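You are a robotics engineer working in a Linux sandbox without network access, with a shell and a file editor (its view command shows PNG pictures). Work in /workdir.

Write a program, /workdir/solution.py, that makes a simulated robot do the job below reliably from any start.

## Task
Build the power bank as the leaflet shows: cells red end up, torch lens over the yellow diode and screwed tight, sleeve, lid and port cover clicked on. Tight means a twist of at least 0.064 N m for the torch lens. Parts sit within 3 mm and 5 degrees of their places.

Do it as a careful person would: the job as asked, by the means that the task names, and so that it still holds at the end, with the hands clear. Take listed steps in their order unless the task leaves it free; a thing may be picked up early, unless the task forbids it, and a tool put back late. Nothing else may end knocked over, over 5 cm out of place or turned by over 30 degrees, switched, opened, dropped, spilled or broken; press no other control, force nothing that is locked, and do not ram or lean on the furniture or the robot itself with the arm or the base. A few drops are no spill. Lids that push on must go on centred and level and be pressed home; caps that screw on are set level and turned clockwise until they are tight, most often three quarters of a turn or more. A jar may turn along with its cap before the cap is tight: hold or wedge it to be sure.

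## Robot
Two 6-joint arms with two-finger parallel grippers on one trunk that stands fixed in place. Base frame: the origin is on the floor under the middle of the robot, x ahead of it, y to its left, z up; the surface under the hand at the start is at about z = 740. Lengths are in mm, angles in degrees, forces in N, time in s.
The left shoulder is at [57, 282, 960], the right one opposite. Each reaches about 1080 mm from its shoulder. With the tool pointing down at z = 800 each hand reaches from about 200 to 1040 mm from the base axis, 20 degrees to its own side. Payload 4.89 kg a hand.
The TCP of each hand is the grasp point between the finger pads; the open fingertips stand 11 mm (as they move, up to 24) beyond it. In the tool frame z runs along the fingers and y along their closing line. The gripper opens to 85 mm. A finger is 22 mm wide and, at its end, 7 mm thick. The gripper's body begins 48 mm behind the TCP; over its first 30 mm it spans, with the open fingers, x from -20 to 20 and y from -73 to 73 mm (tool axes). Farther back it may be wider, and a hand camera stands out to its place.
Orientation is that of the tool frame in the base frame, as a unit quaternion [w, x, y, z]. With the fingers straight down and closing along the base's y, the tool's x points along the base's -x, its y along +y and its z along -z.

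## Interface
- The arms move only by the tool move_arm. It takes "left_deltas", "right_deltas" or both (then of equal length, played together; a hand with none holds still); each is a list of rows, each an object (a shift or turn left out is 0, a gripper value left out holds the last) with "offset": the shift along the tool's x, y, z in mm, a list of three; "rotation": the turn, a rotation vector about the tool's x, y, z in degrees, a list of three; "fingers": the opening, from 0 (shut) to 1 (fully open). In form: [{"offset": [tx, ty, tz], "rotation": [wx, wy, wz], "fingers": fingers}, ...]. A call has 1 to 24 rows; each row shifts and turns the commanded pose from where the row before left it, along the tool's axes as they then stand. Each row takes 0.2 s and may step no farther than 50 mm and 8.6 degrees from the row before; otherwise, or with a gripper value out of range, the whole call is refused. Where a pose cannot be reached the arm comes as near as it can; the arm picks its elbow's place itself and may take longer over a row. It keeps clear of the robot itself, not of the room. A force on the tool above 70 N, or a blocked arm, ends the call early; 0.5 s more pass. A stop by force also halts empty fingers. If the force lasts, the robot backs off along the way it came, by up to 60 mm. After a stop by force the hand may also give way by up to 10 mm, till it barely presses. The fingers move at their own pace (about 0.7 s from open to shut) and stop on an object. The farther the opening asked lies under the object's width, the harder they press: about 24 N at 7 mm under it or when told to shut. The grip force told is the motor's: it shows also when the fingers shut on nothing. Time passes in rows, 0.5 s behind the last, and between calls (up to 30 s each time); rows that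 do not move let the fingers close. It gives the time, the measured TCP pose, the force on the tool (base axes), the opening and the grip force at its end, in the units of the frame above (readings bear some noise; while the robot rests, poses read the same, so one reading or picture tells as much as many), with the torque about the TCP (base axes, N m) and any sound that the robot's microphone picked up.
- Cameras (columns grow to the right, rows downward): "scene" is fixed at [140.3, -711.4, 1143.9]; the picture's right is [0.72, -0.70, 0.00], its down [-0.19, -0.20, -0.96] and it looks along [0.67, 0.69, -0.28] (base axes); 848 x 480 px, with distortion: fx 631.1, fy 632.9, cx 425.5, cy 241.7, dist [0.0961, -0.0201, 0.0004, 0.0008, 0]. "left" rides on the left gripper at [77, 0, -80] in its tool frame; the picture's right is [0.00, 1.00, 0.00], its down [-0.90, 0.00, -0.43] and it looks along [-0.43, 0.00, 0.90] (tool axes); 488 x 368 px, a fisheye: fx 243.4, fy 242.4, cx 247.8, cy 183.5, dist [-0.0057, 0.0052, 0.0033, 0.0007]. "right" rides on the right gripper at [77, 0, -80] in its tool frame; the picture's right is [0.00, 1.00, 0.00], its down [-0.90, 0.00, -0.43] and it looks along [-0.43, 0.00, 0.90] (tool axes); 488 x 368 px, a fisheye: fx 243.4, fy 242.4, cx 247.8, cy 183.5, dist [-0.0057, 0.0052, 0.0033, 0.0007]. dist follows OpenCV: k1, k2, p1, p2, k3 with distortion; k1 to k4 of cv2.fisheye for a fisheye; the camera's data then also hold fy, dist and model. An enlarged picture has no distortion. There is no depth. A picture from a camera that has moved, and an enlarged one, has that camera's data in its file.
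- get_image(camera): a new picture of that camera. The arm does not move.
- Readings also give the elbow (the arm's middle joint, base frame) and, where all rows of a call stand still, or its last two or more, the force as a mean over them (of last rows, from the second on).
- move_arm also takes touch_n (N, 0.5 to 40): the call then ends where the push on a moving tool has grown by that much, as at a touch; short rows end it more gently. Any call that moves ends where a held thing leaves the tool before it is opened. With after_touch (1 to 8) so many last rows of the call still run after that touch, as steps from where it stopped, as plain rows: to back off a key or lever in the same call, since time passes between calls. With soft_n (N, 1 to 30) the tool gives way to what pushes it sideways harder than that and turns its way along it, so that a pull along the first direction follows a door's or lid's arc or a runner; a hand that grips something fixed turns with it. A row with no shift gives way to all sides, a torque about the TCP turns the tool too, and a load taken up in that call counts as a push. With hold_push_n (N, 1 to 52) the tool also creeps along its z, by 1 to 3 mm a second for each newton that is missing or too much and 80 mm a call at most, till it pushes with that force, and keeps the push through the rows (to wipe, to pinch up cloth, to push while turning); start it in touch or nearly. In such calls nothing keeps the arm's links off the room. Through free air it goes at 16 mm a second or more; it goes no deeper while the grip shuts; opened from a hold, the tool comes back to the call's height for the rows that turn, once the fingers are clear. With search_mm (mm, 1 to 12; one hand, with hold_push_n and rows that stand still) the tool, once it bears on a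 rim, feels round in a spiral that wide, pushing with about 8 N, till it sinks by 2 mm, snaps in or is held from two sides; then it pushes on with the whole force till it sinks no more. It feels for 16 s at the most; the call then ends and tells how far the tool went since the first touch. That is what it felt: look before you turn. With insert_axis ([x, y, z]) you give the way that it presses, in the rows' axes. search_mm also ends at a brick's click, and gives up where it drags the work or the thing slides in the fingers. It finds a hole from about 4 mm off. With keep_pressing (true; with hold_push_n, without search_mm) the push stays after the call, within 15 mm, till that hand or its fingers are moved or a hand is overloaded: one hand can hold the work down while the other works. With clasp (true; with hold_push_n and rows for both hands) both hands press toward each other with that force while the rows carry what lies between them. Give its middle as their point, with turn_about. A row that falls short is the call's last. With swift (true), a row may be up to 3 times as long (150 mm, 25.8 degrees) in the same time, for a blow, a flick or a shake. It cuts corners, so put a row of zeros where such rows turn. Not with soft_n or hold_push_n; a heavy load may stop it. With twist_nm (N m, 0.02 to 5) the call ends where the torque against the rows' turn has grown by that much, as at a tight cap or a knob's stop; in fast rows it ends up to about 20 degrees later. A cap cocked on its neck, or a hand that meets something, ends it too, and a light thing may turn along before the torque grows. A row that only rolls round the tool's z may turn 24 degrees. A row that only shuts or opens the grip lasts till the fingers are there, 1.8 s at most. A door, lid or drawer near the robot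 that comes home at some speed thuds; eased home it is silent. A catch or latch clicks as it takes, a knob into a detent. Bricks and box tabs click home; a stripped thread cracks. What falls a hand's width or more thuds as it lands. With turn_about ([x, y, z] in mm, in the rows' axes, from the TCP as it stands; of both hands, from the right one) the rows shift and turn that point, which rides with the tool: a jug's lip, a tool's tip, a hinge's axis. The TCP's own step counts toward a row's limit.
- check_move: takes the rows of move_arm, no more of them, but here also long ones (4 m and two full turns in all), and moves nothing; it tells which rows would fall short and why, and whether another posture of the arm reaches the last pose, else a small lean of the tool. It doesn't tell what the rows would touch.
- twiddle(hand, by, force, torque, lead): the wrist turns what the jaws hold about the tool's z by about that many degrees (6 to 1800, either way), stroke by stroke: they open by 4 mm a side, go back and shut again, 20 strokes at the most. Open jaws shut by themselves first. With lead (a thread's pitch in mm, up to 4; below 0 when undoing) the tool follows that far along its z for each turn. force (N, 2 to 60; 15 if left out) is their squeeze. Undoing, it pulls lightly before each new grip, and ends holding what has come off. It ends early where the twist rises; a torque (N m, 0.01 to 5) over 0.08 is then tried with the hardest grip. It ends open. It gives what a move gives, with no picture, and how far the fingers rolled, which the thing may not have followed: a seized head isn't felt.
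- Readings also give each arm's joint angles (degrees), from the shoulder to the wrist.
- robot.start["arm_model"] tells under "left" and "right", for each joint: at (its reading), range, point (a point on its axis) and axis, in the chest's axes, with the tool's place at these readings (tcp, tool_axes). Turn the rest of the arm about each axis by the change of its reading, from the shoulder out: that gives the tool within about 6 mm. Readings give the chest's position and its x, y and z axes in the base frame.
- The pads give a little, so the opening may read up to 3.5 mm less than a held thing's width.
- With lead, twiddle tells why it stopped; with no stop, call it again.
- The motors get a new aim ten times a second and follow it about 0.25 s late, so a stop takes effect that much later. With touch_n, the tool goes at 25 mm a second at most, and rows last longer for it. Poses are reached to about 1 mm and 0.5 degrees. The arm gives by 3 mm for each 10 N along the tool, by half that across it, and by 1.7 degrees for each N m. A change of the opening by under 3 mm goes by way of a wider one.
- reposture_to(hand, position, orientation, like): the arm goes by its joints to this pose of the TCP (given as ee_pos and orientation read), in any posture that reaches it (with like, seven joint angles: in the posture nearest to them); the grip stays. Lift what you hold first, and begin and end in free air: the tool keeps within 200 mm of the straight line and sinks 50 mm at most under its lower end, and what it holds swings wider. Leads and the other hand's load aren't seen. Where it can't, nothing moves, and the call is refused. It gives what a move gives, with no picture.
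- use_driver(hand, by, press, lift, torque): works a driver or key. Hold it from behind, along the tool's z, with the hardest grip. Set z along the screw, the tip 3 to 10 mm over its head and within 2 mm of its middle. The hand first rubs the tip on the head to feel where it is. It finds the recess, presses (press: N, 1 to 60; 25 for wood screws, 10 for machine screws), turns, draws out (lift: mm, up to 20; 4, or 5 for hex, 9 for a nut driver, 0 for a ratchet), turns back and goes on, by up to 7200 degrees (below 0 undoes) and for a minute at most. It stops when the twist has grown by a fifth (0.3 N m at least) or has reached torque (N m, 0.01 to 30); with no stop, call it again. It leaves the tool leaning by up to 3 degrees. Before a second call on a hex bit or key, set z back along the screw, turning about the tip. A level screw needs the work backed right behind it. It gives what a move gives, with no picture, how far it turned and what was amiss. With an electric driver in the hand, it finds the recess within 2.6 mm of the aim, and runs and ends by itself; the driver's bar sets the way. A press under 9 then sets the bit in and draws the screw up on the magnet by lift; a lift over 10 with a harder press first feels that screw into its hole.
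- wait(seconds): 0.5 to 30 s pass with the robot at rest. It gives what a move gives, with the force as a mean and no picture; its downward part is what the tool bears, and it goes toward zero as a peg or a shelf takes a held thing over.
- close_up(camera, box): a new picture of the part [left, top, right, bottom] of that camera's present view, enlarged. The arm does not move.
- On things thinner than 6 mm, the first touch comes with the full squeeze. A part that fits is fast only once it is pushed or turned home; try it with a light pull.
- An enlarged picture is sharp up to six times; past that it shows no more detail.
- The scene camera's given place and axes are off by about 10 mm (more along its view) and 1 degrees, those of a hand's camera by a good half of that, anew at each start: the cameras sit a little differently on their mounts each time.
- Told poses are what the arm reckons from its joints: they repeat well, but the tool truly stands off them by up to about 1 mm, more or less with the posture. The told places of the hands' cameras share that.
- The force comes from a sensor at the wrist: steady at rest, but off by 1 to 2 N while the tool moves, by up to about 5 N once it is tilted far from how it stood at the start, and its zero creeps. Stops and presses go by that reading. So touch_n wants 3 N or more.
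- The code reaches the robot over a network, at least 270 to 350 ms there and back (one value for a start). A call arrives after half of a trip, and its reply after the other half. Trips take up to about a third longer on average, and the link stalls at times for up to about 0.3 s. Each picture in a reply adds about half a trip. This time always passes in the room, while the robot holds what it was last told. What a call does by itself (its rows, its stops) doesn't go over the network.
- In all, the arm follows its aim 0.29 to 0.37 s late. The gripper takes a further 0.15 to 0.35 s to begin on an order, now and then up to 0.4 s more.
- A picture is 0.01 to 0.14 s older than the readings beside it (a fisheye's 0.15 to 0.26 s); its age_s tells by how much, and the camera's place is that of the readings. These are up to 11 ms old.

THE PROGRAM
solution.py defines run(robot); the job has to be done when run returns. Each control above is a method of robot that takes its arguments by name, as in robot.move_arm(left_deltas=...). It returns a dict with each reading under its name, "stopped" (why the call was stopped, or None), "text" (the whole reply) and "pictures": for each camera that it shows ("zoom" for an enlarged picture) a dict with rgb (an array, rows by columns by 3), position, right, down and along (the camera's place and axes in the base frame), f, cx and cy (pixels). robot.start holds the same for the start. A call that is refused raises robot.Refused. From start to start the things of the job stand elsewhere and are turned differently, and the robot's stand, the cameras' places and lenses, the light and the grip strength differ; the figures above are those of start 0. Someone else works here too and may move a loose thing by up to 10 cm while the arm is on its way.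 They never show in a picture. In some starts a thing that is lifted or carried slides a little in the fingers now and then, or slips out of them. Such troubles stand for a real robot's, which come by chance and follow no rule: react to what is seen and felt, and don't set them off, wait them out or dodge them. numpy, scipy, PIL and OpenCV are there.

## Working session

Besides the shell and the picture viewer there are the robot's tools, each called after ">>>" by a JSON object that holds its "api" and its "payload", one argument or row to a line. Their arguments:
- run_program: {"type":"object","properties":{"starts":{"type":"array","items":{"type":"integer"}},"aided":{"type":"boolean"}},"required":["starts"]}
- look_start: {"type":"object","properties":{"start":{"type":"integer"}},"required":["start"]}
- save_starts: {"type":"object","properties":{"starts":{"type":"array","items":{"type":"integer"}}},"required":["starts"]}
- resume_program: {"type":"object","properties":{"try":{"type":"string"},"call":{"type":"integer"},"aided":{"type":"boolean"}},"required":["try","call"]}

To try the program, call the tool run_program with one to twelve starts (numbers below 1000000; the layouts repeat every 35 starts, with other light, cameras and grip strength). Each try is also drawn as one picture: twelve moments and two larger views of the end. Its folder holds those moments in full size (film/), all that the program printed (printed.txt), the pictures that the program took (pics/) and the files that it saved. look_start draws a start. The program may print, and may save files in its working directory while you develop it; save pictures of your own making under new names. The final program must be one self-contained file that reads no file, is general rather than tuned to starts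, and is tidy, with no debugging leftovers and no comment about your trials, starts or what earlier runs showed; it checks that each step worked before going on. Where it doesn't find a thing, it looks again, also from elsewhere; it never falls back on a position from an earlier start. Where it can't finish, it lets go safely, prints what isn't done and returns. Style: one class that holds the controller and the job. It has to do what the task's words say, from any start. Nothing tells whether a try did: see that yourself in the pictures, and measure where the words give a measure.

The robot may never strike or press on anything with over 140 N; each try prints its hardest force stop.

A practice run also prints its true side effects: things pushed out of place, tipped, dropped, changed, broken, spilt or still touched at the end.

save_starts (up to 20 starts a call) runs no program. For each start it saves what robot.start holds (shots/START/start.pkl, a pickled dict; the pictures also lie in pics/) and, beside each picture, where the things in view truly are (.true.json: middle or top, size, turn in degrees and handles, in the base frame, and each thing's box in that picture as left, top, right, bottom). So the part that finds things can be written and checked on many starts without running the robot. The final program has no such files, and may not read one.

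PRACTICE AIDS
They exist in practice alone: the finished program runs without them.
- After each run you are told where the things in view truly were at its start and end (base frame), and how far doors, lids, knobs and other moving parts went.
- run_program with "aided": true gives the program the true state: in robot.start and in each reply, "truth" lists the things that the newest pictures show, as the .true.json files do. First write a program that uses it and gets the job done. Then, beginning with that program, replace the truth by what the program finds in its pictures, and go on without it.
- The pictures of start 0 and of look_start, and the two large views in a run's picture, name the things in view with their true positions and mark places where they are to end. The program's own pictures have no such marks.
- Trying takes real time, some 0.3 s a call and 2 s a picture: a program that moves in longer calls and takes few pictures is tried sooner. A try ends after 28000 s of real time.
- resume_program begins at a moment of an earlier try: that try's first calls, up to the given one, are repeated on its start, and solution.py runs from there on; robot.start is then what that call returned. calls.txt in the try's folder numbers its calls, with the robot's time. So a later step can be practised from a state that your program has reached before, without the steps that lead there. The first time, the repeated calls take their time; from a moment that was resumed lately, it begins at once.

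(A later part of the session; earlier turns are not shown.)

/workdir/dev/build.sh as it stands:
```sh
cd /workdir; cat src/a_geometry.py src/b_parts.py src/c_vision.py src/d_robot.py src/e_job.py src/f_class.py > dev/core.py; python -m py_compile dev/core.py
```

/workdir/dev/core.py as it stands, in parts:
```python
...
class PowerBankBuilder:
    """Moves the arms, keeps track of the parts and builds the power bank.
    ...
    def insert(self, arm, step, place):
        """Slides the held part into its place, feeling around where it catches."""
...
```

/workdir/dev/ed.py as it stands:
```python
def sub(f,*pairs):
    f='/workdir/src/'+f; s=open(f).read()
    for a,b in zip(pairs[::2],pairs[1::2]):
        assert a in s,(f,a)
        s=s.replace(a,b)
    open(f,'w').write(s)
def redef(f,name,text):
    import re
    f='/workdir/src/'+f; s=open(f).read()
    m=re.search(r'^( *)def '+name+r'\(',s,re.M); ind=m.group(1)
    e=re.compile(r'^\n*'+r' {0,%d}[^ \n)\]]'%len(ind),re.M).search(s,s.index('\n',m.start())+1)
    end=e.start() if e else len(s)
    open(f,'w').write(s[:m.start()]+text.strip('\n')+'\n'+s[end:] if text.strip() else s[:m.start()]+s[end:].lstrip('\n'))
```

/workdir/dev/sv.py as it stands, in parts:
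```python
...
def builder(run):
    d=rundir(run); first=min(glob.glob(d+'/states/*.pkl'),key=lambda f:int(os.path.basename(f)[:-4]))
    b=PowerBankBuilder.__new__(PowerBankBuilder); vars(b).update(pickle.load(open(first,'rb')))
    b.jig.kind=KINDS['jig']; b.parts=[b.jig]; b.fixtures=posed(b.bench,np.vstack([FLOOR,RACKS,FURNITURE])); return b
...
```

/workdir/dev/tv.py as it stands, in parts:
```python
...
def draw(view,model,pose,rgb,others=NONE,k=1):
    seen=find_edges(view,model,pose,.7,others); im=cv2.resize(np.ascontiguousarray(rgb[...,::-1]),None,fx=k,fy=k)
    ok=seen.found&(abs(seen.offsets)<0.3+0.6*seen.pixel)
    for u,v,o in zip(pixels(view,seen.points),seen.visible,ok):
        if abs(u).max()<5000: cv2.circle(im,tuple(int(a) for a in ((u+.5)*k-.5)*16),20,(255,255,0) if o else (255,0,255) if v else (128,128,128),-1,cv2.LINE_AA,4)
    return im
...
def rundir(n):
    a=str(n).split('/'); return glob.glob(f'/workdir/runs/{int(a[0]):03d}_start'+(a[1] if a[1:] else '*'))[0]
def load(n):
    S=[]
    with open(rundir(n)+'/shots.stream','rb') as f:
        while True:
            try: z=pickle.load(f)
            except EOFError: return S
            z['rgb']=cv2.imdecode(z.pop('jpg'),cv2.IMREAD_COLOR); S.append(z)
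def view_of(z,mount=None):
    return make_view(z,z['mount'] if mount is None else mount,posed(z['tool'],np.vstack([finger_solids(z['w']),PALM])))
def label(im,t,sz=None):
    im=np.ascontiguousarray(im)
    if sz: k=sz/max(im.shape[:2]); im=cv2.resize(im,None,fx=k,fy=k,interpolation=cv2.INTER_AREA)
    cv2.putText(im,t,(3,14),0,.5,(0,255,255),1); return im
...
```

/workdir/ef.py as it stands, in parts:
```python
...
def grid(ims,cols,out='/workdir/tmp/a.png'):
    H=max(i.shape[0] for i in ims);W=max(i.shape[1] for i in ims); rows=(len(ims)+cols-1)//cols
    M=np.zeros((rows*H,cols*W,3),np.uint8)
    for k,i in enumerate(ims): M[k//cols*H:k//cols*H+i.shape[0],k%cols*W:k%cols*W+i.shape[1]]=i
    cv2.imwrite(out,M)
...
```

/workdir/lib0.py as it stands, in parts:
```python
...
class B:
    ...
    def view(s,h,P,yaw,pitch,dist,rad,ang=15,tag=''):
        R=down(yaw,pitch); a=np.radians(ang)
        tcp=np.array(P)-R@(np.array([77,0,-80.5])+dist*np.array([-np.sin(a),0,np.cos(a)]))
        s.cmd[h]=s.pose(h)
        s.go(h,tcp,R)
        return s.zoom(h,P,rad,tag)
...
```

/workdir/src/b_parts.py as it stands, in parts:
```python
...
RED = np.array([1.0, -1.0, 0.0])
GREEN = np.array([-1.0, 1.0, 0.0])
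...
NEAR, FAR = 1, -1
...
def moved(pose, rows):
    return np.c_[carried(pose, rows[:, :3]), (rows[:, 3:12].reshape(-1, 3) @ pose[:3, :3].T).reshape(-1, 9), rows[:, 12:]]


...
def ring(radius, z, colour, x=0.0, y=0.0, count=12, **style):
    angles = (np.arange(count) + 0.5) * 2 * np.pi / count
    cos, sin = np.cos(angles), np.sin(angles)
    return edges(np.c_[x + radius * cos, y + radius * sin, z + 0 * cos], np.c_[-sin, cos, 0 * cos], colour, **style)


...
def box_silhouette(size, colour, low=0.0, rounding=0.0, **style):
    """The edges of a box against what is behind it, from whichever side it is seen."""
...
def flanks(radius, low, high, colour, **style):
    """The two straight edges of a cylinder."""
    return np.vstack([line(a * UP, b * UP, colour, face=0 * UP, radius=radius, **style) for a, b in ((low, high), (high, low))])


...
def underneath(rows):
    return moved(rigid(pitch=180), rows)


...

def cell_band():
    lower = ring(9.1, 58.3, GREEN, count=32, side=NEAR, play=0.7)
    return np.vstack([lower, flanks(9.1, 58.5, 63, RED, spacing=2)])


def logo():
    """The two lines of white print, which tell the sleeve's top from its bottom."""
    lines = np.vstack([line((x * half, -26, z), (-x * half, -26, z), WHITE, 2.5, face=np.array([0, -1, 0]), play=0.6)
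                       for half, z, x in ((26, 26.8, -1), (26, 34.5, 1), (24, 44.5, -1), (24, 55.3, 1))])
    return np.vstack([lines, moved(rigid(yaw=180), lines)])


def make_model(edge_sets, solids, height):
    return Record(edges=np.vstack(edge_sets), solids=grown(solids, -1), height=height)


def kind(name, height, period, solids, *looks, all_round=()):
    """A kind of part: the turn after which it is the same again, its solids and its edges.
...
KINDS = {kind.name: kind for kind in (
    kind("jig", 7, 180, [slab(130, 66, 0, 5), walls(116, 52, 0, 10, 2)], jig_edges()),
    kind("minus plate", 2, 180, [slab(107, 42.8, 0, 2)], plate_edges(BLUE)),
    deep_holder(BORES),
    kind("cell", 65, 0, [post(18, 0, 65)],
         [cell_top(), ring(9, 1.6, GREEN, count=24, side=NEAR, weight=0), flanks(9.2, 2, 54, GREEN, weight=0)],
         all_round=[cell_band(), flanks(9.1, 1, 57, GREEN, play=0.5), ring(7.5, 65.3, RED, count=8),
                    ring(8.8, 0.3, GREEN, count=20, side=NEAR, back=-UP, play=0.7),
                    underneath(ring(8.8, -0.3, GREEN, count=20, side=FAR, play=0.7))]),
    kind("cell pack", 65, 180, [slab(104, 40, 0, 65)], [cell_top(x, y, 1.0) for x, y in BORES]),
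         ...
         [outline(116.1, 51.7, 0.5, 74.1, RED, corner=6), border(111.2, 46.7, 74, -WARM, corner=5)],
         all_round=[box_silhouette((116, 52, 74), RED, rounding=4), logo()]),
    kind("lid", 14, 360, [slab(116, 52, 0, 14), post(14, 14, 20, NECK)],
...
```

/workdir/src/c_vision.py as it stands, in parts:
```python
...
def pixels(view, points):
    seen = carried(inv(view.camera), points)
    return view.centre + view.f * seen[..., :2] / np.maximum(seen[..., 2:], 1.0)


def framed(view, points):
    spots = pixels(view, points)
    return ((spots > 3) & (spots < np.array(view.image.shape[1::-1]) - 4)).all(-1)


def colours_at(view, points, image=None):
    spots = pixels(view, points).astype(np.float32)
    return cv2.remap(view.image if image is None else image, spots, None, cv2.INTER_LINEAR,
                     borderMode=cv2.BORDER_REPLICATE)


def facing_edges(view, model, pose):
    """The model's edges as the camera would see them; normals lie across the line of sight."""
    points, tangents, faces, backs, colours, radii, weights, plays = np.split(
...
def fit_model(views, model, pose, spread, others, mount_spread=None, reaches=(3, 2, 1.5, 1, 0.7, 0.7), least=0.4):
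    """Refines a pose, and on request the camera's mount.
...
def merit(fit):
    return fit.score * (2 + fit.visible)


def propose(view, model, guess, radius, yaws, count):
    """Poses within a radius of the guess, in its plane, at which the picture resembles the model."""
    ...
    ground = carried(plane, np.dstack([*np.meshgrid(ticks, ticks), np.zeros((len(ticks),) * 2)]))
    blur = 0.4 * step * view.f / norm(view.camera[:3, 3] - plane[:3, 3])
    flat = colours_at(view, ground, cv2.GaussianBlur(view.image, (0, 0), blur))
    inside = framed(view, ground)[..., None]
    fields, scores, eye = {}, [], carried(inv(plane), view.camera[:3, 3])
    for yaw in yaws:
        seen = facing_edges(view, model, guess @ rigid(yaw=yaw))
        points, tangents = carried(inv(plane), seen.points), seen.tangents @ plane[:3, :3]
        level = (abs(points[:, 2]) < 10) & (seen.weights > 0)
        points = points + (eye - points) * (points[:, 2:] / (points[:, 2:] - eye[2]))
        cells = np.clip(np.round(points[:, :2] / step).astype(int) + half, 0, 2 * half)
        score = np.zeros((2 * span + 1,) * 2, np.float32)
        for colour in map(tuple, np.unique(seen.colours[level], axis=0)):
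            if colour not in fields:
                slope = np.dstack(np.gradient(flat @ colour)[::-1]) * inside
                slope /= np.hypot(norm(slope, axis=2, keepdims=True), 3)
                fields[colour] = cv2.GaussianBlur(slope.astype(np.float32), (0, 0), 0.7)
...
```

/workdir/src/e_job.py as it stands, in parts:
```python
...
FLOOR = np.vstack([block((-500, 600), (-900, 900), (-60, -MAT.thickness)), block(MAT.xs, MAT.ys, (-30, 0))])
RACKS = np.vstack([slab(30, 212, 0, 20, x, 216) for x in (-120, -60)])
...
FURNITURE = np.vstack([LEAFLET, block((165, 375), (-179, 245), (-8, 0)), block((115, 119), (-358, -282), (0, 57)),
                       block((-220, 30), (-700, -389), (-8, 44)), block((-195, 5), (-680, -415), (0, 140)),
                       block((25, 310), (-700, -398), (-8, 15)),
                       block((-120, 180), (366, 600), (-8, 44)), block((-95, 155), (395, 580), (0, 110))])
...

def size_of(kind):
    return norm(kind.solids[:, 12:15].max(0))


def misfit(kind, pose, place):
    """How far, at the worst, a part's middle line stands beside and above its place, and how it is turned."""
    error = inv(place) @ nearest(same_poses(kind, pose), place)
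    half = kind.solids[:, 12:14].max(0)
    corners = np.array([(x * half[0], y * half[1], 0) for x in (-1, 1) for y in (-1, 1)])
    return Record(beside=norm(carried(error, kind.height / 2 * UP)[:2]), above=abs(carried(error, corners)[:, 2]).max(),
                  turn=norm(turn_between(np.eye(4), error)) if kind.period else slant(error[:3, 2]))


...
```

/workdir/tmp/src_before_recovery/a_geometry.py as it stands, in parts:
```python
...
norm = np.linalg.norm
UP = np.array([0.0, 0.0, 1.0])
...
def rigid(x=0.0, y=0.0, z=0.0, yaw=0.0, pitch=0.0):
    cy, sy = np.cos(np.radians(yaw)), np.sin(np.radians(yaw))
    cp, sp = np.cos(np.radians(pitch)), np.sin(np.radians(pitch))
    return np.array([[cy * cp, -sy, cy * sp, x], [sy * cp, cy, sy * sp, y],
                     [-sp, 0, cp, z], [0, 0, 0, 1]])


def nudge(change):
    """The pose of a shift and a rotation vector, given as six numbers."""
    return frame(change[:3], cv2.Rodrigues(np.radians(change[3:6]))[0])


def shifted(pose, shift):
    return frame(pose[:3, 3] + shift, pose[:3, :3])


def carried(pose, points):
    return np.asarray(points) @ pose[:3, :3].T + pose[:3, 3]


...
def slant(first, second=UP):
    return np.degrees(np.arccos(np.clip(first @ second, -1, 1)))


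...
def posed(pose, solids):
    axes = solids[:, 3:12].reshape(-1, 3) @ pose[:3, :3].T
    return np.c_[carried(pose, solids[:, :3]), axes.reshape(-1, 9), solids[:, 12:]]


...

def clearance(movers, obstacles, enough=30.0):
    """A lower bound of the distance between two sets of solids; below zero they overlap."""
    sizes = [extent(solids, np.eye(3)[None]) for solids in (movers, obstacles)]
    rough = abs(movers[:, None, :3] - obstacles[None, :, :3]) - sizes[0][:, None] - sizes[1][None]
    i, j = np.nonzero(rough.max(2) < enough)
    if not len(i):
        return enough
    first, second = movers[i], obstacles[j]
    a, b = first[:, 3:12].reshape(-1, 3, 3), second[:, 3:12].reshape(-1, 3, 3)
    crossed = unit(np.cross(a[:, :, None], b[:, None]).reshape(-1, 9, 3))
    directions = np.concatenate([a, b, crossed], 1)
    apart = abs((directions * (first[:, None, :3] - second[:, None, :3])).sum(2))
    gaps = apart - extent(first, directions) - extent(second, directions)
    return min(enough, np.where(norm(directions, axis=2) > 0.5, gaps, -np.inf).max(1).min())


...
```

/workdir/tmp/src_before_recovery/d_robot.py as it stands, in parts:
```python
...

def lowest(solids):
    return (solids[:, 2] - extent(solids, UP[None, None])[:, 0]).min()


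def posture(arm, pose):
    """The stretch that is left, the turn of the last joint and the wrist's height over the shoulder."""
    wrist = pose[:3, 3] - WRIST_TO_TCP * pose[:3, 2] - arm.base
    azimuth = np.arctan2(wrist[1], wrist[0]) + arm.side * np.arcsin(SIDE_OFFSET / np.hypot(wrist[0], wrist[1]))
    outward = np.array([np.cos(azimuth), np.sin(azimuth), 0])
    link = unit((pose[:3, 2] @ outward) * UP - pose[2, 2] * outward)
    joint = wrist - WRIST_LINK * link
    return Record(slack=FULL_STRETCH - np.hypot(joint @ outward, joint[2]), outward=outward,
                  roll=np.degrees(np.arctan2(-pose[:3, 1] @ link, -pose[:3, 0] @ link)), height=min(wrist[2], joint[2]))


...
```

```bash
cd /workdir; cat > tmp/e1.py <<'EOF'
import sys; sys.path.insert(0,'dev')
from ed import *
redef('b_parts.py','cell_band','''
def cell_side():
    return np.vstack([ring(9.1, 59.7, RED, count=32, side=NEAR, play=0.6), flanks(9, 60, 63.5, RED, spacing=2),
                      flanks(9, 2, 58, GREEN, play=0.5), ring(8.8, 1.5, GREEN, count=24, side=NEAR, back=-UP, play=0.6),
                      underneath(ring(8.8, -1.5, GREEN, count=24, side=FAR, play=0.6))])
''')
sub('b_parts.py','''all_round=[cell_band(), flanks(9.1, 1, 57, GREEN, play=0.5), ring(7.5, 65.3, RED, count=8),
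                    ring(8.8, 0.3, GREEN, count=20, side=NEAR, back=-UP, play=0.7),
                    underneath(ring(8.8, -0.3, GREEN, count=20, side=FAR, play=0.7))]),''','all_round=[cell_side(), ring(7.5, 65.3, RED, count=8, weight=0.5)]),',
 '((26, 26.8, -1), (26, 34.5, 1), (24, 44.5, -1), (24, 55.3, 1))','((26, 27.6, -1), (26, 35.1, 1), (24, 45.4, -1), (24, 56.2, 1))',
 'box_silhouette((116, 52, 74), RED, rounding=4)','box_silhouette((116, 52, 73.2), RED, 0.4, 6)',
 'height=height)\n\n\ndef kind','height=height, relief=10)\n\n\ndef kind')
sub('c_vision.py','abs(points[:, 2]) < 10','abs(points[:, 2]) < model.relief')
s=open('src/d_robot.py').read(); i=s.index('def lowest'); j=s.index('def posture'); low=s[i:j]; open('src/d_robot.py','w').write(s[:i]+s[j:])
sub('a_geometry.py','def clearance(',low+'def clearance(')
open('src/c_vision.py','a').write('''
def middle_of(kind, pose):
    return carried(pose, kind.height / 2 * UP)


def resting(kind, turn):
    """The pose over the ground of a part that is turned that way and touches it."""
    x, y, _ = middle_of(kind, turn)
    return shifted(turn, (-x, -y, -lowest(posed(turn, kind.solids))))


def swung(kind, pose, turn):
    """The pose turned about the part's middle."""
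    return pose @ rigid(z=kind.height / 2) @ nudge([0, 0, 0, *turn]) @ rigid(z=-kind.height / 2)


def fit_freely(views, kind, model, pose, others, reaches):
    spread = [15, 15, 15, 20, 20, 20 if kind.period else 0.001]
    fit = fit_model(views, model, pose, spread, others, reaches=reaches)
    fit.model, fit.merit = model, merit(fit) * (0.9 if model is kind.all_round else 1)
    return fit


def glimpses(view, kind, grounds, radius, others):
    """How a part that may lie any way up on one of the grounds fits a picture, the likeliest first."""
    turns = [(0, 50, 0), (0, 90, 0), (0, 180, 0)] + [(50, 0, 0), (90, 0, 0)] * bool(kind.period)
    ways = [(look, (0, 0, 0)) for look in kind.looks] + [(kind.all_round, turn) for turn in turns if kind.all_round]
    fits = []
    for (model, turn), ground in itertools.product(ways, grounds):
        rest = resting(kind, nudge([0, 0, 0, *turn]))
        flat, yaws = model, np.arange(0, kind.period or 1, 5)
        if any(turn):
            flat = Record(edges=moved(rest, model.edges), height=1.5 * middle_of(kind, rest)[2], relief=100)
            yaws = np.arange(0, 360 if kind.period or turn[1] < 180 else 1, 6)
        for pose in propose(view, flat, ground, radius, yaws, 3 if radius < 100 else 12 if kind.name == "cell" else 4):
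            leans = [(0, 0, 0)] + [(0, 22, 0), (0, -22, 0), (22, 0, 0), (-22, 0, 0)] * (size_of(kind) > 40)
            for lean in leans:
                start = swung(kind, pose @ rest, lean @ rest[:3, :3])
                fits.append(fit_freely([view], kind, model, start, others, (7, 5, 3, 2, 1.5, 1)))
    return sorted(fits, key=lambda fit: -fit.merit)


def distinct(kind, fits, count):
    """The first fits that differ from each other."""
    chosen = []
    for fit in fits:
        if len(chosen) < count and all(norm(middle_of(kind, fit.pose) - middle_of(kind, other.pose)) > 6
                                       or slant(fit.pose[:3, 2], other.pose[:3, 2]) > 15 for other in chosen):
            chosen.append(fit)
    return chosen
''')
s=open('src/e_job.py').read(); i=s.index('def size_of'); j=s.index('def misfit'); low=s[i:j]; open('src/e_job.py','w').write(s[:i]+s[j:])
sub('c_vision.py','def middle_of(',low+'def middle_of(')
EOF
python tmp/e1.py; sh dev/build.sh; cat > dev/gl.py <<'EOF'
"""offline test of the general search on run 32"""
from sv import *
def cases(runs):
    for run in runs:
        for l in open(rundir(run)+'/log.txt'):
            m=re.match(r'\s*RESULT (.*) pics (\d+) (\d+) at \[(.*?)\] (\w+) (.*)',l)
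            if m: yield run,m.group(1),int(m.group(2)),int(m.group(3)),np.array(m.group(4).split(),float),m.group(5),eval(m.group(6))
def world(run,z,name):
    b=builder(run); T=z['truth']; T=T if isinstance(T,list) else T['things']; sol=[posed(b.bench,np.vstack([RACKS,FURNITURE])),posed(b.jig.pose,b.jig.kind.solids)]
    for t in T:
        if 'battery' in t['name'] and t['tilt']<8: sol.append(posed(rigid(*t['centre'][:2],748),KINDS['cell'].solids))
    return b,np.vstack(sol)
def free(kind,f,others,b): return clearance(posed(f.pose,kind.solids),np.vstack([others,posed(b.bench,FLOOR)-np.r_[0,0,8,[0]*13]]))>-6
if __name__=='__main__':
  for run,name,a,e,at,state,T in cases(sys.argv[2:]):
    if e-a!=3 or not re.search(sys.argv[1],name): continue
    S=load(run); kind=KINDS[name]; b,others=world(run,S[a],name); c=np.array(T[0][0]); t=time.time()
    G=[f for f in glimpses(view_of(S[a]),kind,[rigid(*at,748+h) for h in (0,25,70)],160,others) if free(kind,f,others,b)]; G=distinct(kind,G,30); t1=time.time()-t
    hit=[(i,round(float(f.score),2),round(float(norm(middle_of(kind,f.pose)-c)))) for i,f in enumerate(G) if norm(middle_of(kind,f.pose)-c)<25][:1]
    false=[round(float(f.score),2) for f in G if norm((middle_of(kind,f.pose)-c)[:2])>25][:2]
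    V=[view_of(S[n]) for n in range(a+1,e+1)]; low=c[2]-kind.height/2
    H=distinct(kind,sorted([f for v in V for f in glimpses(v,kind,[rigid(c[0]+5,c[1]-5,max(748,c[2]-20))],25,others)],key=lambda f:-f.merit),12)
    J=sorted([fit_freely(V,kind,f.model,f.pose,others,(8,6,4,3,2,1.5,1,1)) for f in H],key=lambda f:-f.merit); f=J[0]
    print(run,a,name,'tilt',T[0][2],f'| wide {t1:.0f}s',hit,false,f'| joint {f.score:.2f} vis {f.visible:.2f}','all' if f.model is kind.all_round else 'top','err',(middle_of(kind,f.pose)-c).round(1),f'tilt {slant(f.pose[:3,2]):.0f}','wrong',[round(float(g.score),2) for g in J if norm(middle_of(kind,g.pose)-middle_of(kind,f.pose))>3 or slant(g.pose[:3,2],f.pose[:3,2])>8][:1],f'{time.time()-t-t1:.0f}s',flush=True)
EOF
cd dev; export OMP_NUM_THREADS=1 OPENBLAS_NUM_THREADS=1; (python gl.py . 32/0 32/9 32/13 > ../tmp/g1.txt 2>&1 & python gl.py . 32/17 32/18 32/21 > ../tmp/g2.txt 2>&1; wait); cat ../tmp/g1.txt ../tmp/g2.txt | sort -k3
```

```text
                                            ~~~~~^^^^^^^^^^^^^^^
                                            ~~~~~^^^^^^^^^^^^^^^
                         ~~~^^^^^^^^^^^^^^^^^^^^^^^^^^^^^^^^^^^^^^^^^^^^^^^^^^^^^^^^^^^^^^^^^^^^^^^^^
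                         ~~~^^^^^^^^^^^^^^^^^^^^^^^^^^^^^^^^^^^^^^^^^^^^^^^^^^^^^^^^^^^^^^^^^^^^^^^^^
    b=builder(run); T=z['truth']; T=T if isinstance(T,list) else T['things']; sol=[posed(b.bench,np.vstack([RACKS,FURNITURE])),posed(b.jig.pose,b.jig.kind.solids)]
    b=builder(run); T=z['truth']; T=T if isinstance(T,list) else T['things']; sol=[posed(b.bench,np.vstack([RACKS,FURNITURE])),posed(b.jig.pose,b.jig.kind.solids)]
    S=load(run); kind=KINDS[name]; b,others=world(run,S[a],name); c=np.array(T[0][0]); t=time.time()
    S=load(run); kind=KINDS[name]; b,others=world(run,S[a],name); c=np.array(T[0][0]); t=time.time()
    d=rundir(run); first=min(glob.glob(d+'/states/*.pkl'),key=lambda f:int(os.path.basename(f)[:-4]))
    d=rundir(run); first=min(glob.glob(d+'/states/*.pkl'),key=lambda f:int(os.path.basename(f)[:-4]))
ValueError: min() iterable argument is empty
ValueError: min() iterable argument is empty
  File "/workdir/dev/gl.py", line 17, in <module>
  File "/workdir/dev/gl.py", line 17, in <module>
  File "/workdir/dev/sv.py", line 5, in builder
  File "/workdir/dev/sv.py", line 5, in builder
  File "/workdir/dev/gl.py", line 9, in world
  File "/workdir/dev/gl.py", line 9, in world
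Traceback (most recent call last):
Traceback (most recent call last):
```

```bash
cd /workdir/dev; python - <<'EOF'
s=open('sv.py').read()
s=s.replace("    d=rundir(run); first=","""    d=rundir(run)
    if not os.path.exists(d+'/states'):
        m=re.findall(r'bench \\[(.*?)\\] yaw (\\S+)',open(d+'/log.txt').read())[-1]; b=PowerBankBuilder.__new__(PowerBankBuilder); b.bench=rigid(*map(float,m[0].split()),float(m[1]))
        b.stack=b.bench@rigid(yaw=-90); b.jig=Record(kind=KINDS['jig'],pose=b.stack,fitted=True); b.parts=[b.jig]; b.fixtures=posed(b.bench,np.vstack([FLOOR,RACKS,FURNITURE])); return b
    first=""")
open('sv.py','w').write(s)
EOF
export OMP_NUM_THREADS=1 OPENBLAS_NUM_THREADS=1; (python gl.py . 32/0 32/9 32/13 > ../tmp/g1.txt 2>&1 & python gl.py . 32/17 32/18 32/21 > ../tmp/g2.txt 2>&1; wait); cat ../tmp/g1.txt ../tmp/g2.txt | sort -k3
```

```text
                          ~~~~~~~~~~~~~~~~~~~~~~~~~~~~~~~~~~~~~~~~~~~~~~~~~~~^~~~~~~~~~~~~~~~~~~~~~
                          ~~~~~~~~~~~~~~~~~~~~~~~~~~~~~~~~~~~~~~~~~~~~~~~~~~~^~~~~~~~~~~~~~~~~~~~~~
                  ~~~~~~~~^^^^^^^^^^^^^^^^^^^^^^^^^^^^^^^^^^^^^^^^^^^^^^^^^^^^^^^^^^^^^^^^^^^^^
                  ~~~~~~~~^^^^^^^^^^^^^^^^^^^^^^^^^^^^^^^^^^^^^^^^^^^^^^^^^^^^^^^^^^^^^^^^^^^^^
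    leans = [(0, 0, 0)] + [(0, 22, 0), (0, -22, 0), (22, 0, 0), (-22, 0, 0)] * (size_of(kind) > 40)
    leans = [(0, 0, 0)] + [(0, 22, 0), (0, -22, 0), (22, 0, 0), (-22, 0, 0)] * (size_of(kind) > 40)
    G=[f for f in glimpses(view_of(S[a]),kind,[rigid(*at,748+h) for h in (0,25,70)],160,others) if free(kind,f,others,b)]; G=distinct(kind,G,30); t1=time.time()-t
    G=[f for f in glimpses(view_of(S[a]),kind,[rigid(*at,748+h) for h in (0,25,70)],160,others) if free(kind,f,others,b)]; G=distinct(kind,G,30); t1=time.time()-t
  File "/workdir/dev/gl.py", line 18, in <module>
  File "/workdir/dev/gl.py", line 18, in <module>
  File "/workdir/dev/core.py", line 496, in glimpses
  File "/workdir/dev/core.py", line 496, in glimpses
TypeError: can't multiply sequence by non-int of type 'numpy.bool'
TypeError: can't multiply sequence by non-int of type 'numpy.bool'
Traceback (most recent call last):
Traceback (most recent call last):
```

```bash
cd /workdir; sed -i 's/\* (size_of(kind) > 40)/* bool(size_of(kind) > 40)/' src/c_vision.py; sh dev/build.sh; cd dev; export OMP_NUM_THREADS=1 OPENBLAS_NUM_THREADS=1; (python gl.py . 32/0 32/9 32/13 > ../tmp/g1.txt 2>&1 & python gl.py . 32/17 32/18 32/21 > ../tmp/g2.txt 2>&1; wait); cat ../tmp/g1.txt ../tmp/g2.txt | sort -k3 | cut -c1-170
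```

```text
                     ^^^^^^^^^^^^^^^^^^^^^^^^^^^^^^^^
                     ^^^^^^^^^^^^^^^^^^^^^^^^^^^^^^^^
                     borderMode=cv2.BORDER_REPLICATE)
                     borderMode=cv2.BORDER_REPLICATE)
                  ~~~~~~~~^^^^^^^^^^^^^^^^^^^^^^^^^^^^^^^^^^^^^^^^^^^^^^^^^^^^^^^^^^^^^^^^^^^^^
                  ~~~~~~~~^^^^^^^^^^^^^^^^^^^^^^^^^^^^^^^^^^^^^^^^^^^^^^^^^^^^^^^^^^^^^^^^^^^^^
                ~~~~~~~~~~^^^^^^^^^^^^^^^^^^^^^^^^^^^^^^^^^^^^^^^^^^^^^^^^^^^^^^^^^^
                ~~~~~~~~~~^^^^^^^^^^^^^^^^^^^^^^^^^^^^^^^^^^^^^^^^^^^^^^^^^^^^^^^^^^
              ~~~~~~~~^^^^^^^^^^^^^^^^^^^^^
              ~~~~~~~~^^^^^^^^^^^^^^^^^^^^^
             ~~~~~~~~~~^^^^^^^^^^^^^^^^^^^^^^^^^^^^^
             ~~~~~~~~~~^^^^^^^^^^^^^^^^^^^^^^^^^^^^^
           ~~~~~~~~~^^^^^^^^^^^^^^^^^^^^^^^^^^^^^^^^^^^^^^^^^^^^^^^^^^^^^^^^^^^^^^^^^^^^^^^
           ~~~~~~~~~^^^^^^^^^^^^^^^^^^^^^^^^^^^^^^^^^^^^^^^^^^^^^^^^^^^^^^^^^^^^^^^^^^^^^^^
    across = (contrast(seen.normals, along) + contrast(seen.normals, -along)) / 2
    across = (contrast(seen.normals, along) + contrast(seen.normals, -along)) / 2
cv2.error: OpenCV(4.12.0) /io/opencv/modules/imgproc/src/imgwarp.cpp:1703: error: (-215:Assertion failed) !_map1.empty() in function 'remap'
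cv2.error: OpenCV(4.12.0) /io/opencv/modules/imgproc/src/imgwarp.cpp:1703: error: (-215:Assertion failed) !_map1.empty() in function 'remap'
32/17 74 cell tilt 66 | wide 4s [(0, 0.92, 7)] [0.74, 0.67] | joint 0.78 vis 1.00 all err [-2.7 -0.2  0.2] tilt 66 wrong [0.44] 1s
32/18 75 cell tilt 90 | wide 3s [(0, 0.65, 19)] [0.53, 0.6] | joint 1.00 vis 1.00 top err [ 30.8 -20.   22.9] tilt 1 wrong [0.96] 1s
32/0 81 cell tilt 90 | wide 3s [] [0.6, 0.5] | joint 1.00 vis 1.00 top err [ 26.5 -31.   22.9] tilt 0 wrong [1.0] 1s
32/0 90 cell tilt 90 | wide 4s [(0, 0.85, 7)] [0.69, 0.5] | joint 1.00 vis 1.00 top err [30.9 12.3 22.8] tilt 0 wrong [1.0] 1s
32/18 84 cell tilt 90 | wide 4s [(2, 0.62, 17)] [0.79, 0.6] | joint 0.90 vis 0.86 all err [-0.2 -0.4  0.6] tilt 90 wrong [0.48] 1s
32/17 88 cell tilt 90 | wide 4s [(9, 0.53, 2)] [0.98, 0.9] | joint 0.80 vis 0.90 all err [-0.2 -0.6  0.6] tilt 89 wrong [0.72] 1s
32/0 95 cell tilt 90 | wide 4s [] [0.84, 0.69] | joint 1.00 vis 1.00 top err [27.8 14.  23.5] tilt 0 wrong [0.79] 1s
32/17 79 cell tilt 90 | wide 4s [] [0.88, 0.86] | joint 0.95 vis 0.90 all err [-1.2  0.5  0.8] tilt 90 wrong [0.67] 1s
32/18 89 cell tilt 90 | wide 4s [] [0.9, 0.88] | joint 0.37 vis 0.85 all err [ 10.1 -46.2 -28. ] tilt 56 wrong [0.3] 1s
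32/9 34 circuit board tilt 2 | wide 2s [(0, 0.95, 2)] [0.59, 0.59] | joint 0.90 vis 1.00 top err [ 0.2 -0.3 -3. ] tilt 2 wrong [0.58] 2s
32/0 54 circuit board tilt 31 | wide 2s [(0, 0.98, 2)] [0.69, 0.59] | joint 0.95 vis 1.00 top err [ 2.4  0.8 -1.8] tilt 32 wrong [0.57] 2s
32/21 32 circuit board tilt 7 | wide 2s [(0, 0.99, 4)] [0.7, 0.55] | joint 0.97 vis 1.00 top err [ 0.3 -0.8 -3.3] tilt 8 wrong [0.56] 2s
    change = colours_at(view, track + beside - step) - colours_at(view, track + beside + step)
    change = colours_at(view, track + beside - step) - colours_at(view, track + beside + step)
32/0 76 deep holder tilt 11 | wide 9s [(0, 0.87, 1)] [0.8, 0.8] | joint 0.87 vis 1.00 top err [0.4 0.5 0.2] tilt 11 wrong [0.7] 6s
32/9 48 deep holder tilt 64 | wide 9s [(0, 0.85, 1)] [0.87, 0.78] | joint 0.76 vis 1.00 all err [ 0.3 -0.5  0.4] tilt 65 wrong [0.66] 5s
    G=[f for f in glimpses(view_of(S[a]),kind,[rigid(*at,748+h) for h in (0,25,70)],160,others) if free(kind,f,others,b)]; G=distinct(kind,G,30); t1=time.time()-t
    G=[f for f in glimpses(view_of(S[a]),kind,[rigid(*at,748+h) for h in (0,25,70)],160,others) if free(kind,f,others,b)]; G=distinct(kind,G,30); t1=time.time()-t
    seen = find_edges(view, model, pose, reach, others)
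    seen = find_edges(view, model, pose, reach, others)
    fit = fit_model(views, model, pose, spread, others, reaches=reaches)
    fit = fit_model(views, model, pose, spread, others, reaches=reaches)
    return cv2.remap(view.image if image is None else image, spots, None, cv2.INTER_LINEAR,
    return cv2.remap(view.image if image is None else image, spots, None, cv2.INTER_LINEAR,
  File "/workdir/dev/gl.py", line 18, in <module>
  File "/workdir/dev/gl.py", line 18, in <module>
  File "/workdir/dev/core.py", line 335, in colours_at
  File "/workdir/dev/core.py", line 335, in colours_at
  File "/workdir/dev/core.py", line 362, in contrast
  File "/workdir/dev/core.py", line 362, in contrast
  File "/workdir/dev/core.py", line 366, in find_edges
  File "/workdir/dev/core.py", line 366, in find_edges
  File "/workdir/dev/core.py", line 406, in fit_model
  File "/workdir/dev/core.py", line 406, in fit_model
  File "/workdir/dev/core.py", line 479, in fit_freely
  File "/workdir/dev/core.py", line 479, in fit_freely
  File "/workdir/dev/core.py", line 499, in glimpses
  File "/workdir/dev/core.py", line 499, in glimpses
32/17 41 minus plate tilt 0 | wide 2s [(0, 1.0, 1)] [0.45, 0.44] | joint 0.97 vis 0.97 top err [0.1 0.6 0.5] tilt 0 wrong [0.7] 2s
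32/9 41 minus plate tilt 6 | wide 2s [(0, 1.0, 6)] [0.14] | joint 0.98 vis 1.00 top err [-0.2 -0.6  0.5] tilt 8 wrong [0.72] 2s
    fits.append(fit_freely([view], kind, model, start, others, (7, 5, 3, 2, 1.5, 1)))
    fits.append(fit_freely([view], kind, model, start, others, (7, 5, 3, 2, 1.5, 1)))
32/18 56 plus plate tilt 0 | wide 2s [(0, 0.84, 1)] [0.43, 0.27] | joint 0.87 vis 1.00 top err [-0.2 -0.   0.5] tilt 0 wrong [0.63] 2s
32/17 36 plus plate tilt 21 | wide 2s [(0, 1.0, 2)] [0.55, 0.36] | joint 1.00 vis 1.00 top err [ 0.2  0.9 -0.4] tilt 21 wrong [0.71] 2s
32/0 59 plus plate tilt 25 | wide 2s [(0, 1.0, 4)] [0.53, 0.2] | joint 0.99 vis 1.00 top err [0.9 0.8 0.8] tilt 25 wrong [0.7] 2s
Traceback (most recent call last):
Traceback (most recent call last):
32/21 41 shallow holder tilt 162 | wide 15s [(4, 0.55, 20)] [0.61, 0.6] | joint 0.91 vis 1.00 all err [1.2 0.2 3.8] tilt 161 wrong [0.71] 7s
32/17 24 sleeve tilt 19 | wide 14s [(0, 1.0, 2)] [0.7, 0.78] | joint 1.00 vis 1.00 top err [-1.7 -0.2  0.5] tilt 19 wrong [0.47] 7s
32/9 53 sleeve tilt 90 | wide 12s [(0, 0.88, 2)] [0.67, 0.61] | joint 0.78 vis 0.88 all err [ 0.6  0.2 -0.8] tilt 90 wrong [0.48] 8s
```

```bash
cd /workdir; cat > tmp/e1.py <<'EOF'
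import sys; sys.path.insert(0,'dev')
from ed import *
redef('c_vision.py','colours_at','''
def colours_at(view, points, image=None):
    spots = pixels(view, points).astype(np.float32)
    if not spots.size:
        return np.zeros(points.shape)
    return cv2.remap(view.image if image is None else image, spots, None, cv2.INTER_LINEAR,
                     borderMode=cv2.BORDER_REPLICATE)
''')
s=open('dev/gl.py').read()
s=s.replace("false=[round(float(f.score),2) for f in G if norm((middle_of(kind,f.pose)-c)[:2])>25][:2]","TT=[np.array(x['centre']) for x in S[a]['truth'] if NAMES.get(name,name) in x['name']]+[c]; false=[round(float(f.score),2) for f in G if min(norm((middle_of(kind,f.pose)-x)[:2]) for x in TT)>25][:2]; hit=hit or ('off' if not framed(view_of(S[a]),c) else 'MISS')")
s=s.replace("25,others)],key","25,others) if free(kind,f,others,b)],key").replace("for f in H],key=lambda f:-f.merit); f=J[0]","for f in H],key=lambda f:-f.merit); J=[f for f in J if free(kind,f,others,b)] or J; f=J[0]")
s=s.replace("T=z['truth']; T=T if isinstance(T,list) else T['things'];","T=list({tuple(t['centre']):t for y in z for t in y['truth']}.values());").replace("world(run,S[a],name)","world(run,S[a:e+1],name)")
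open('dev/gl.py','w').write(s)
EOF
python tmp/e1.py; sh dev/build.sh; cat > dev/gl.sh <<'EOF'
cd /workdir/dev; export OMP_NUM_THREADS=1 OPENBLAS_NUM_THREADS=1; (python gl.py "$1" 32/0 32/9 32/13 > ../tmp/g1.txt 2>../tmp/g1.err & python gl.py "$1" 32/17 32/18 32/21 > ../tmp/g2.txt 2>../tmp/g2.err; wait); cat ../tmp/g1.txt ../tmp/g2.txt | sort -k3,3 -k1,2 | cut -c1-170; tail -qn4 ../tmp/g?.err
EOF
sh dev/gl.sh "cell|holder|sleeve"
```

```text
32/0 81 cell tilt 90 | wide 3s MISS [0.6, 0.47] | joint 0.90 vis 0.92 all err [ 0.4 -2.1  0.5] tilt 90 wrong [0.4] 1s
32/0 90 cell tilt 90 | wide 4s [(0, 0.85, 7)] [0.69, 0.57] | joint 0.51 vis 0.92 all err [ 4.7 -2.3 -3.3] tilt 87 wrong [0.5] 2s
32/0 95 cell tilt 90 | wide 3s off [0.84, 0.69] | joint 0.79 vis 0.70 all err [-3.8 -0.5  2.3] tilt 92 wrong [0.3] 1s
32/13 75 cell tilt 90 | wide 3s [(0, 0.97, 3)] [0.75, 0.61] | joint 0.96 vis 0.95 all err [-1.  -1.   0.7] tilt 90 wrong [0.9] 1s
32/13 80 cell tilt 90 | wide 3s [(0, 0.96, 2)] [0.63, 0.65] | joint 0.97 vis 1.00 all err [-0.1 -0.3  1.3] tilt 90 wrong [0.85] 1s
32/13 85 cell tilt 90 | wide 3s MISS [0.75, 0.69] | joint 0.94 vis 0.92 all err [0.2 0.2 1.4] tilt 90 wrong [0.86] 1s
32/13 90 cell tilt 90 | wide 3s [(1, 0.92, 8)] [0.85, 0.83] | joint 0.93 vis 1.00 all err [-0.6 -0.9  0.2] tilt 90 wrong [0.84] 1s
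32/17 74 cell tilt 66 | wide 4s [(0, 0.92, 7)] [0.74, 0.67] | joint 0.78 vis 1.00 all err [-2.7 -0.2  0.2] tilt 66 wrong [0.34] 1s
32/17 79 cell tilt 90 | wide 4s off [0.88, 0.86] | joint 0.95 vis 0.90 all err [-1.2  0.5  0.8] tilt 90 wrong [0.37] 1s
32/17 88 cell tilt 90 | wide 4s [(9, 0.53, 2)] [0.58, 0.53] | joint 0.80 vis 0.90 all err [-0.2 -0.6  0.6] tilt 89 wrong [0.32] 1s
32/18 75 cell tilt 90 | wide 3s [(0, 0.65, 19)] [0.53, 0.6] | joint 0.96 vis 0.85 all err [-0.2 -0.3  1. ] tilt 90 wrong [0.89] 1s
32/18 84 cell tilt 90 | wide 3s [(2, 0.62, 17)] [0.79, 0.6] | joint 0.89 vis 0.85 all err [-0.2 -0.4  0.6] tilt 90 wrong [0.48] 1s
32/18 89 cell tilt 90 | wide 4s MISS [0.73, 0.62] | joint 0.30 vis 1.00 all err [ 4.8 -8.6 21.2] tilt 51 wrong [0.22] 1s
32/21 77 cell tilt 90 | wide 4s off [0.72, 0.63] | joint 0.91 vis 0.90 all err [-0.6  1.   0.9] tilt 90 wrong [0.48] 2s
32/9 75 cell tilt 64 | wide 3s [(4, 0.55, 5)] [0.62, 0.67] | joint 0.76 vis 1.00 all err [ 0.8  0.9 -1.6] tilt 64 wrong [0.43] 2s
32/9 84 cell tilt 105 | wide 3s [(0, 0.92, 5)] [0.72, 0.68] | joint 0.92 vis 0.87 all err [-0.5  0.4  1. ] tilt 104 wrong [0.41] 1s
32/0 76 deep holder tilt 11 | wide 9s [(0, 0.87, 1)] [0.8, 0.8] | joint 0.87 vis 1.00 top err [0.4 0.5 0.2] tilt 11 wrong [0.7] 6s
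32/9 48 deep holder tilt 64 | wide 9s [(0, 0.85, 1)] [0.87, 0.78] | joint 0.76 vis 1.00 all err [ 0.3 -0.5  0.4] tilt 65 wrong [0.66] 6s
32/21 41 shallow holder tilt 162 | wide 15s [(4, 0.55, 20)] [0.61, 0.6] | joint 0.91 vis 1.00 all err [1.2 0.2 3.8] tilt 161 wrong [0.71] 7s
32/9 68 shallow holder tilt 27 | wide 15s [(0, 0.75, 2)] [0.76, 0.75] | joint 0.77 vis 1.00 top err [ 2.   0.5 -2.9] tilt 27 wrong [0.58] 7s
32/13 24 sleeve tilt 50 | wide 12s [(0, 0.97, 2)] [0.68, 0.54] | joint 0.91 vis 0.89 all err [-0.9 -0.1  1.2] tilt 50 wrong [0.48] 7s
32/17 24 sleeve tilt 19 | wide 12s [(0, 1.0, 2)] [0.7, 0.78] | joint 1.00 vis 1.00 top err [-1.7 -0.2  0.5] tilt 19 wrong [0.72] 7s
32/21 66 sleeve tilt 0 | wide 12s [(5, 0.47, 23)] [0.59, 0.57] | joint 0.49 vis 0.93 all err [ 0.7 -0.5  1.4] tilt 177 wrong [0.41] 7s
32/9 53 sleeve tilt 90 | wide 13s [(0, 0.88, 2)] [0.67, 0.61] | joint 0.78 vis 0.88 all err [ 0.6  0.2 -0.8] tilt 90 wrong [0.48] 8s
```

```bash
cd /workdir/dev; cat > gv.py <<'EOF'
"""draw wide glimpses: gv.py cols size run:pic ..."""
from gl import *
ims=[]
for a in sys.argv[3:]:
    run,n=a.split(':'); n=int(n); S=load(run); _,name,a0,e,at,state,T=[c for c in cases([run]) if c[2]==n][0]; kind=KINDS[name]; b,others=world(run,S[n:e+1],name); v=view_of(S[n])
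    G=distinct(kind,[f for f in glimpses(v,kind,[rigid(*at,748+h) for h in (0,25,70)],160,others) if free(kind,f,others,b)],3)
    rgb=S[n]['rgb']
    for f in G: rgb=draw(v,f.model,f.pose,rgb,others)[...,::-1]
    im=np.ascontiguousarray(rgb[...,::-1])
    for f in G: cv2.putText(im,f"{f.score:.2f}{'a' if f.model is kind.all_round else 't'}{f.visible:.1f} z{middle_of(kind,f.pose)[2]:.0f}",tuple(map(int,pixels(v,middle_of(kind,f.pose))+(10,0))),0,.5,(0,0,255),2)
    if T: cv2.circle(im,tuple(map(int,pixels(v,np.array(T[0][0],float)))),5,(255,0,0),2)
    ims.append(label(im,a,int(sys.argv[2])))
grid(ims,int(sys.argv[1]))
EOF
python gv.py 4 440 32/0:81 32/13:85 32/18:89 32/17:88 32/18:84 32/18:75 32/17:79 32/0:95; ls ../tmp/a.png tmp/a.png
```

```text
../tmp/a.pngls: cannot access 'tmp/a.png': No such file or directory
```

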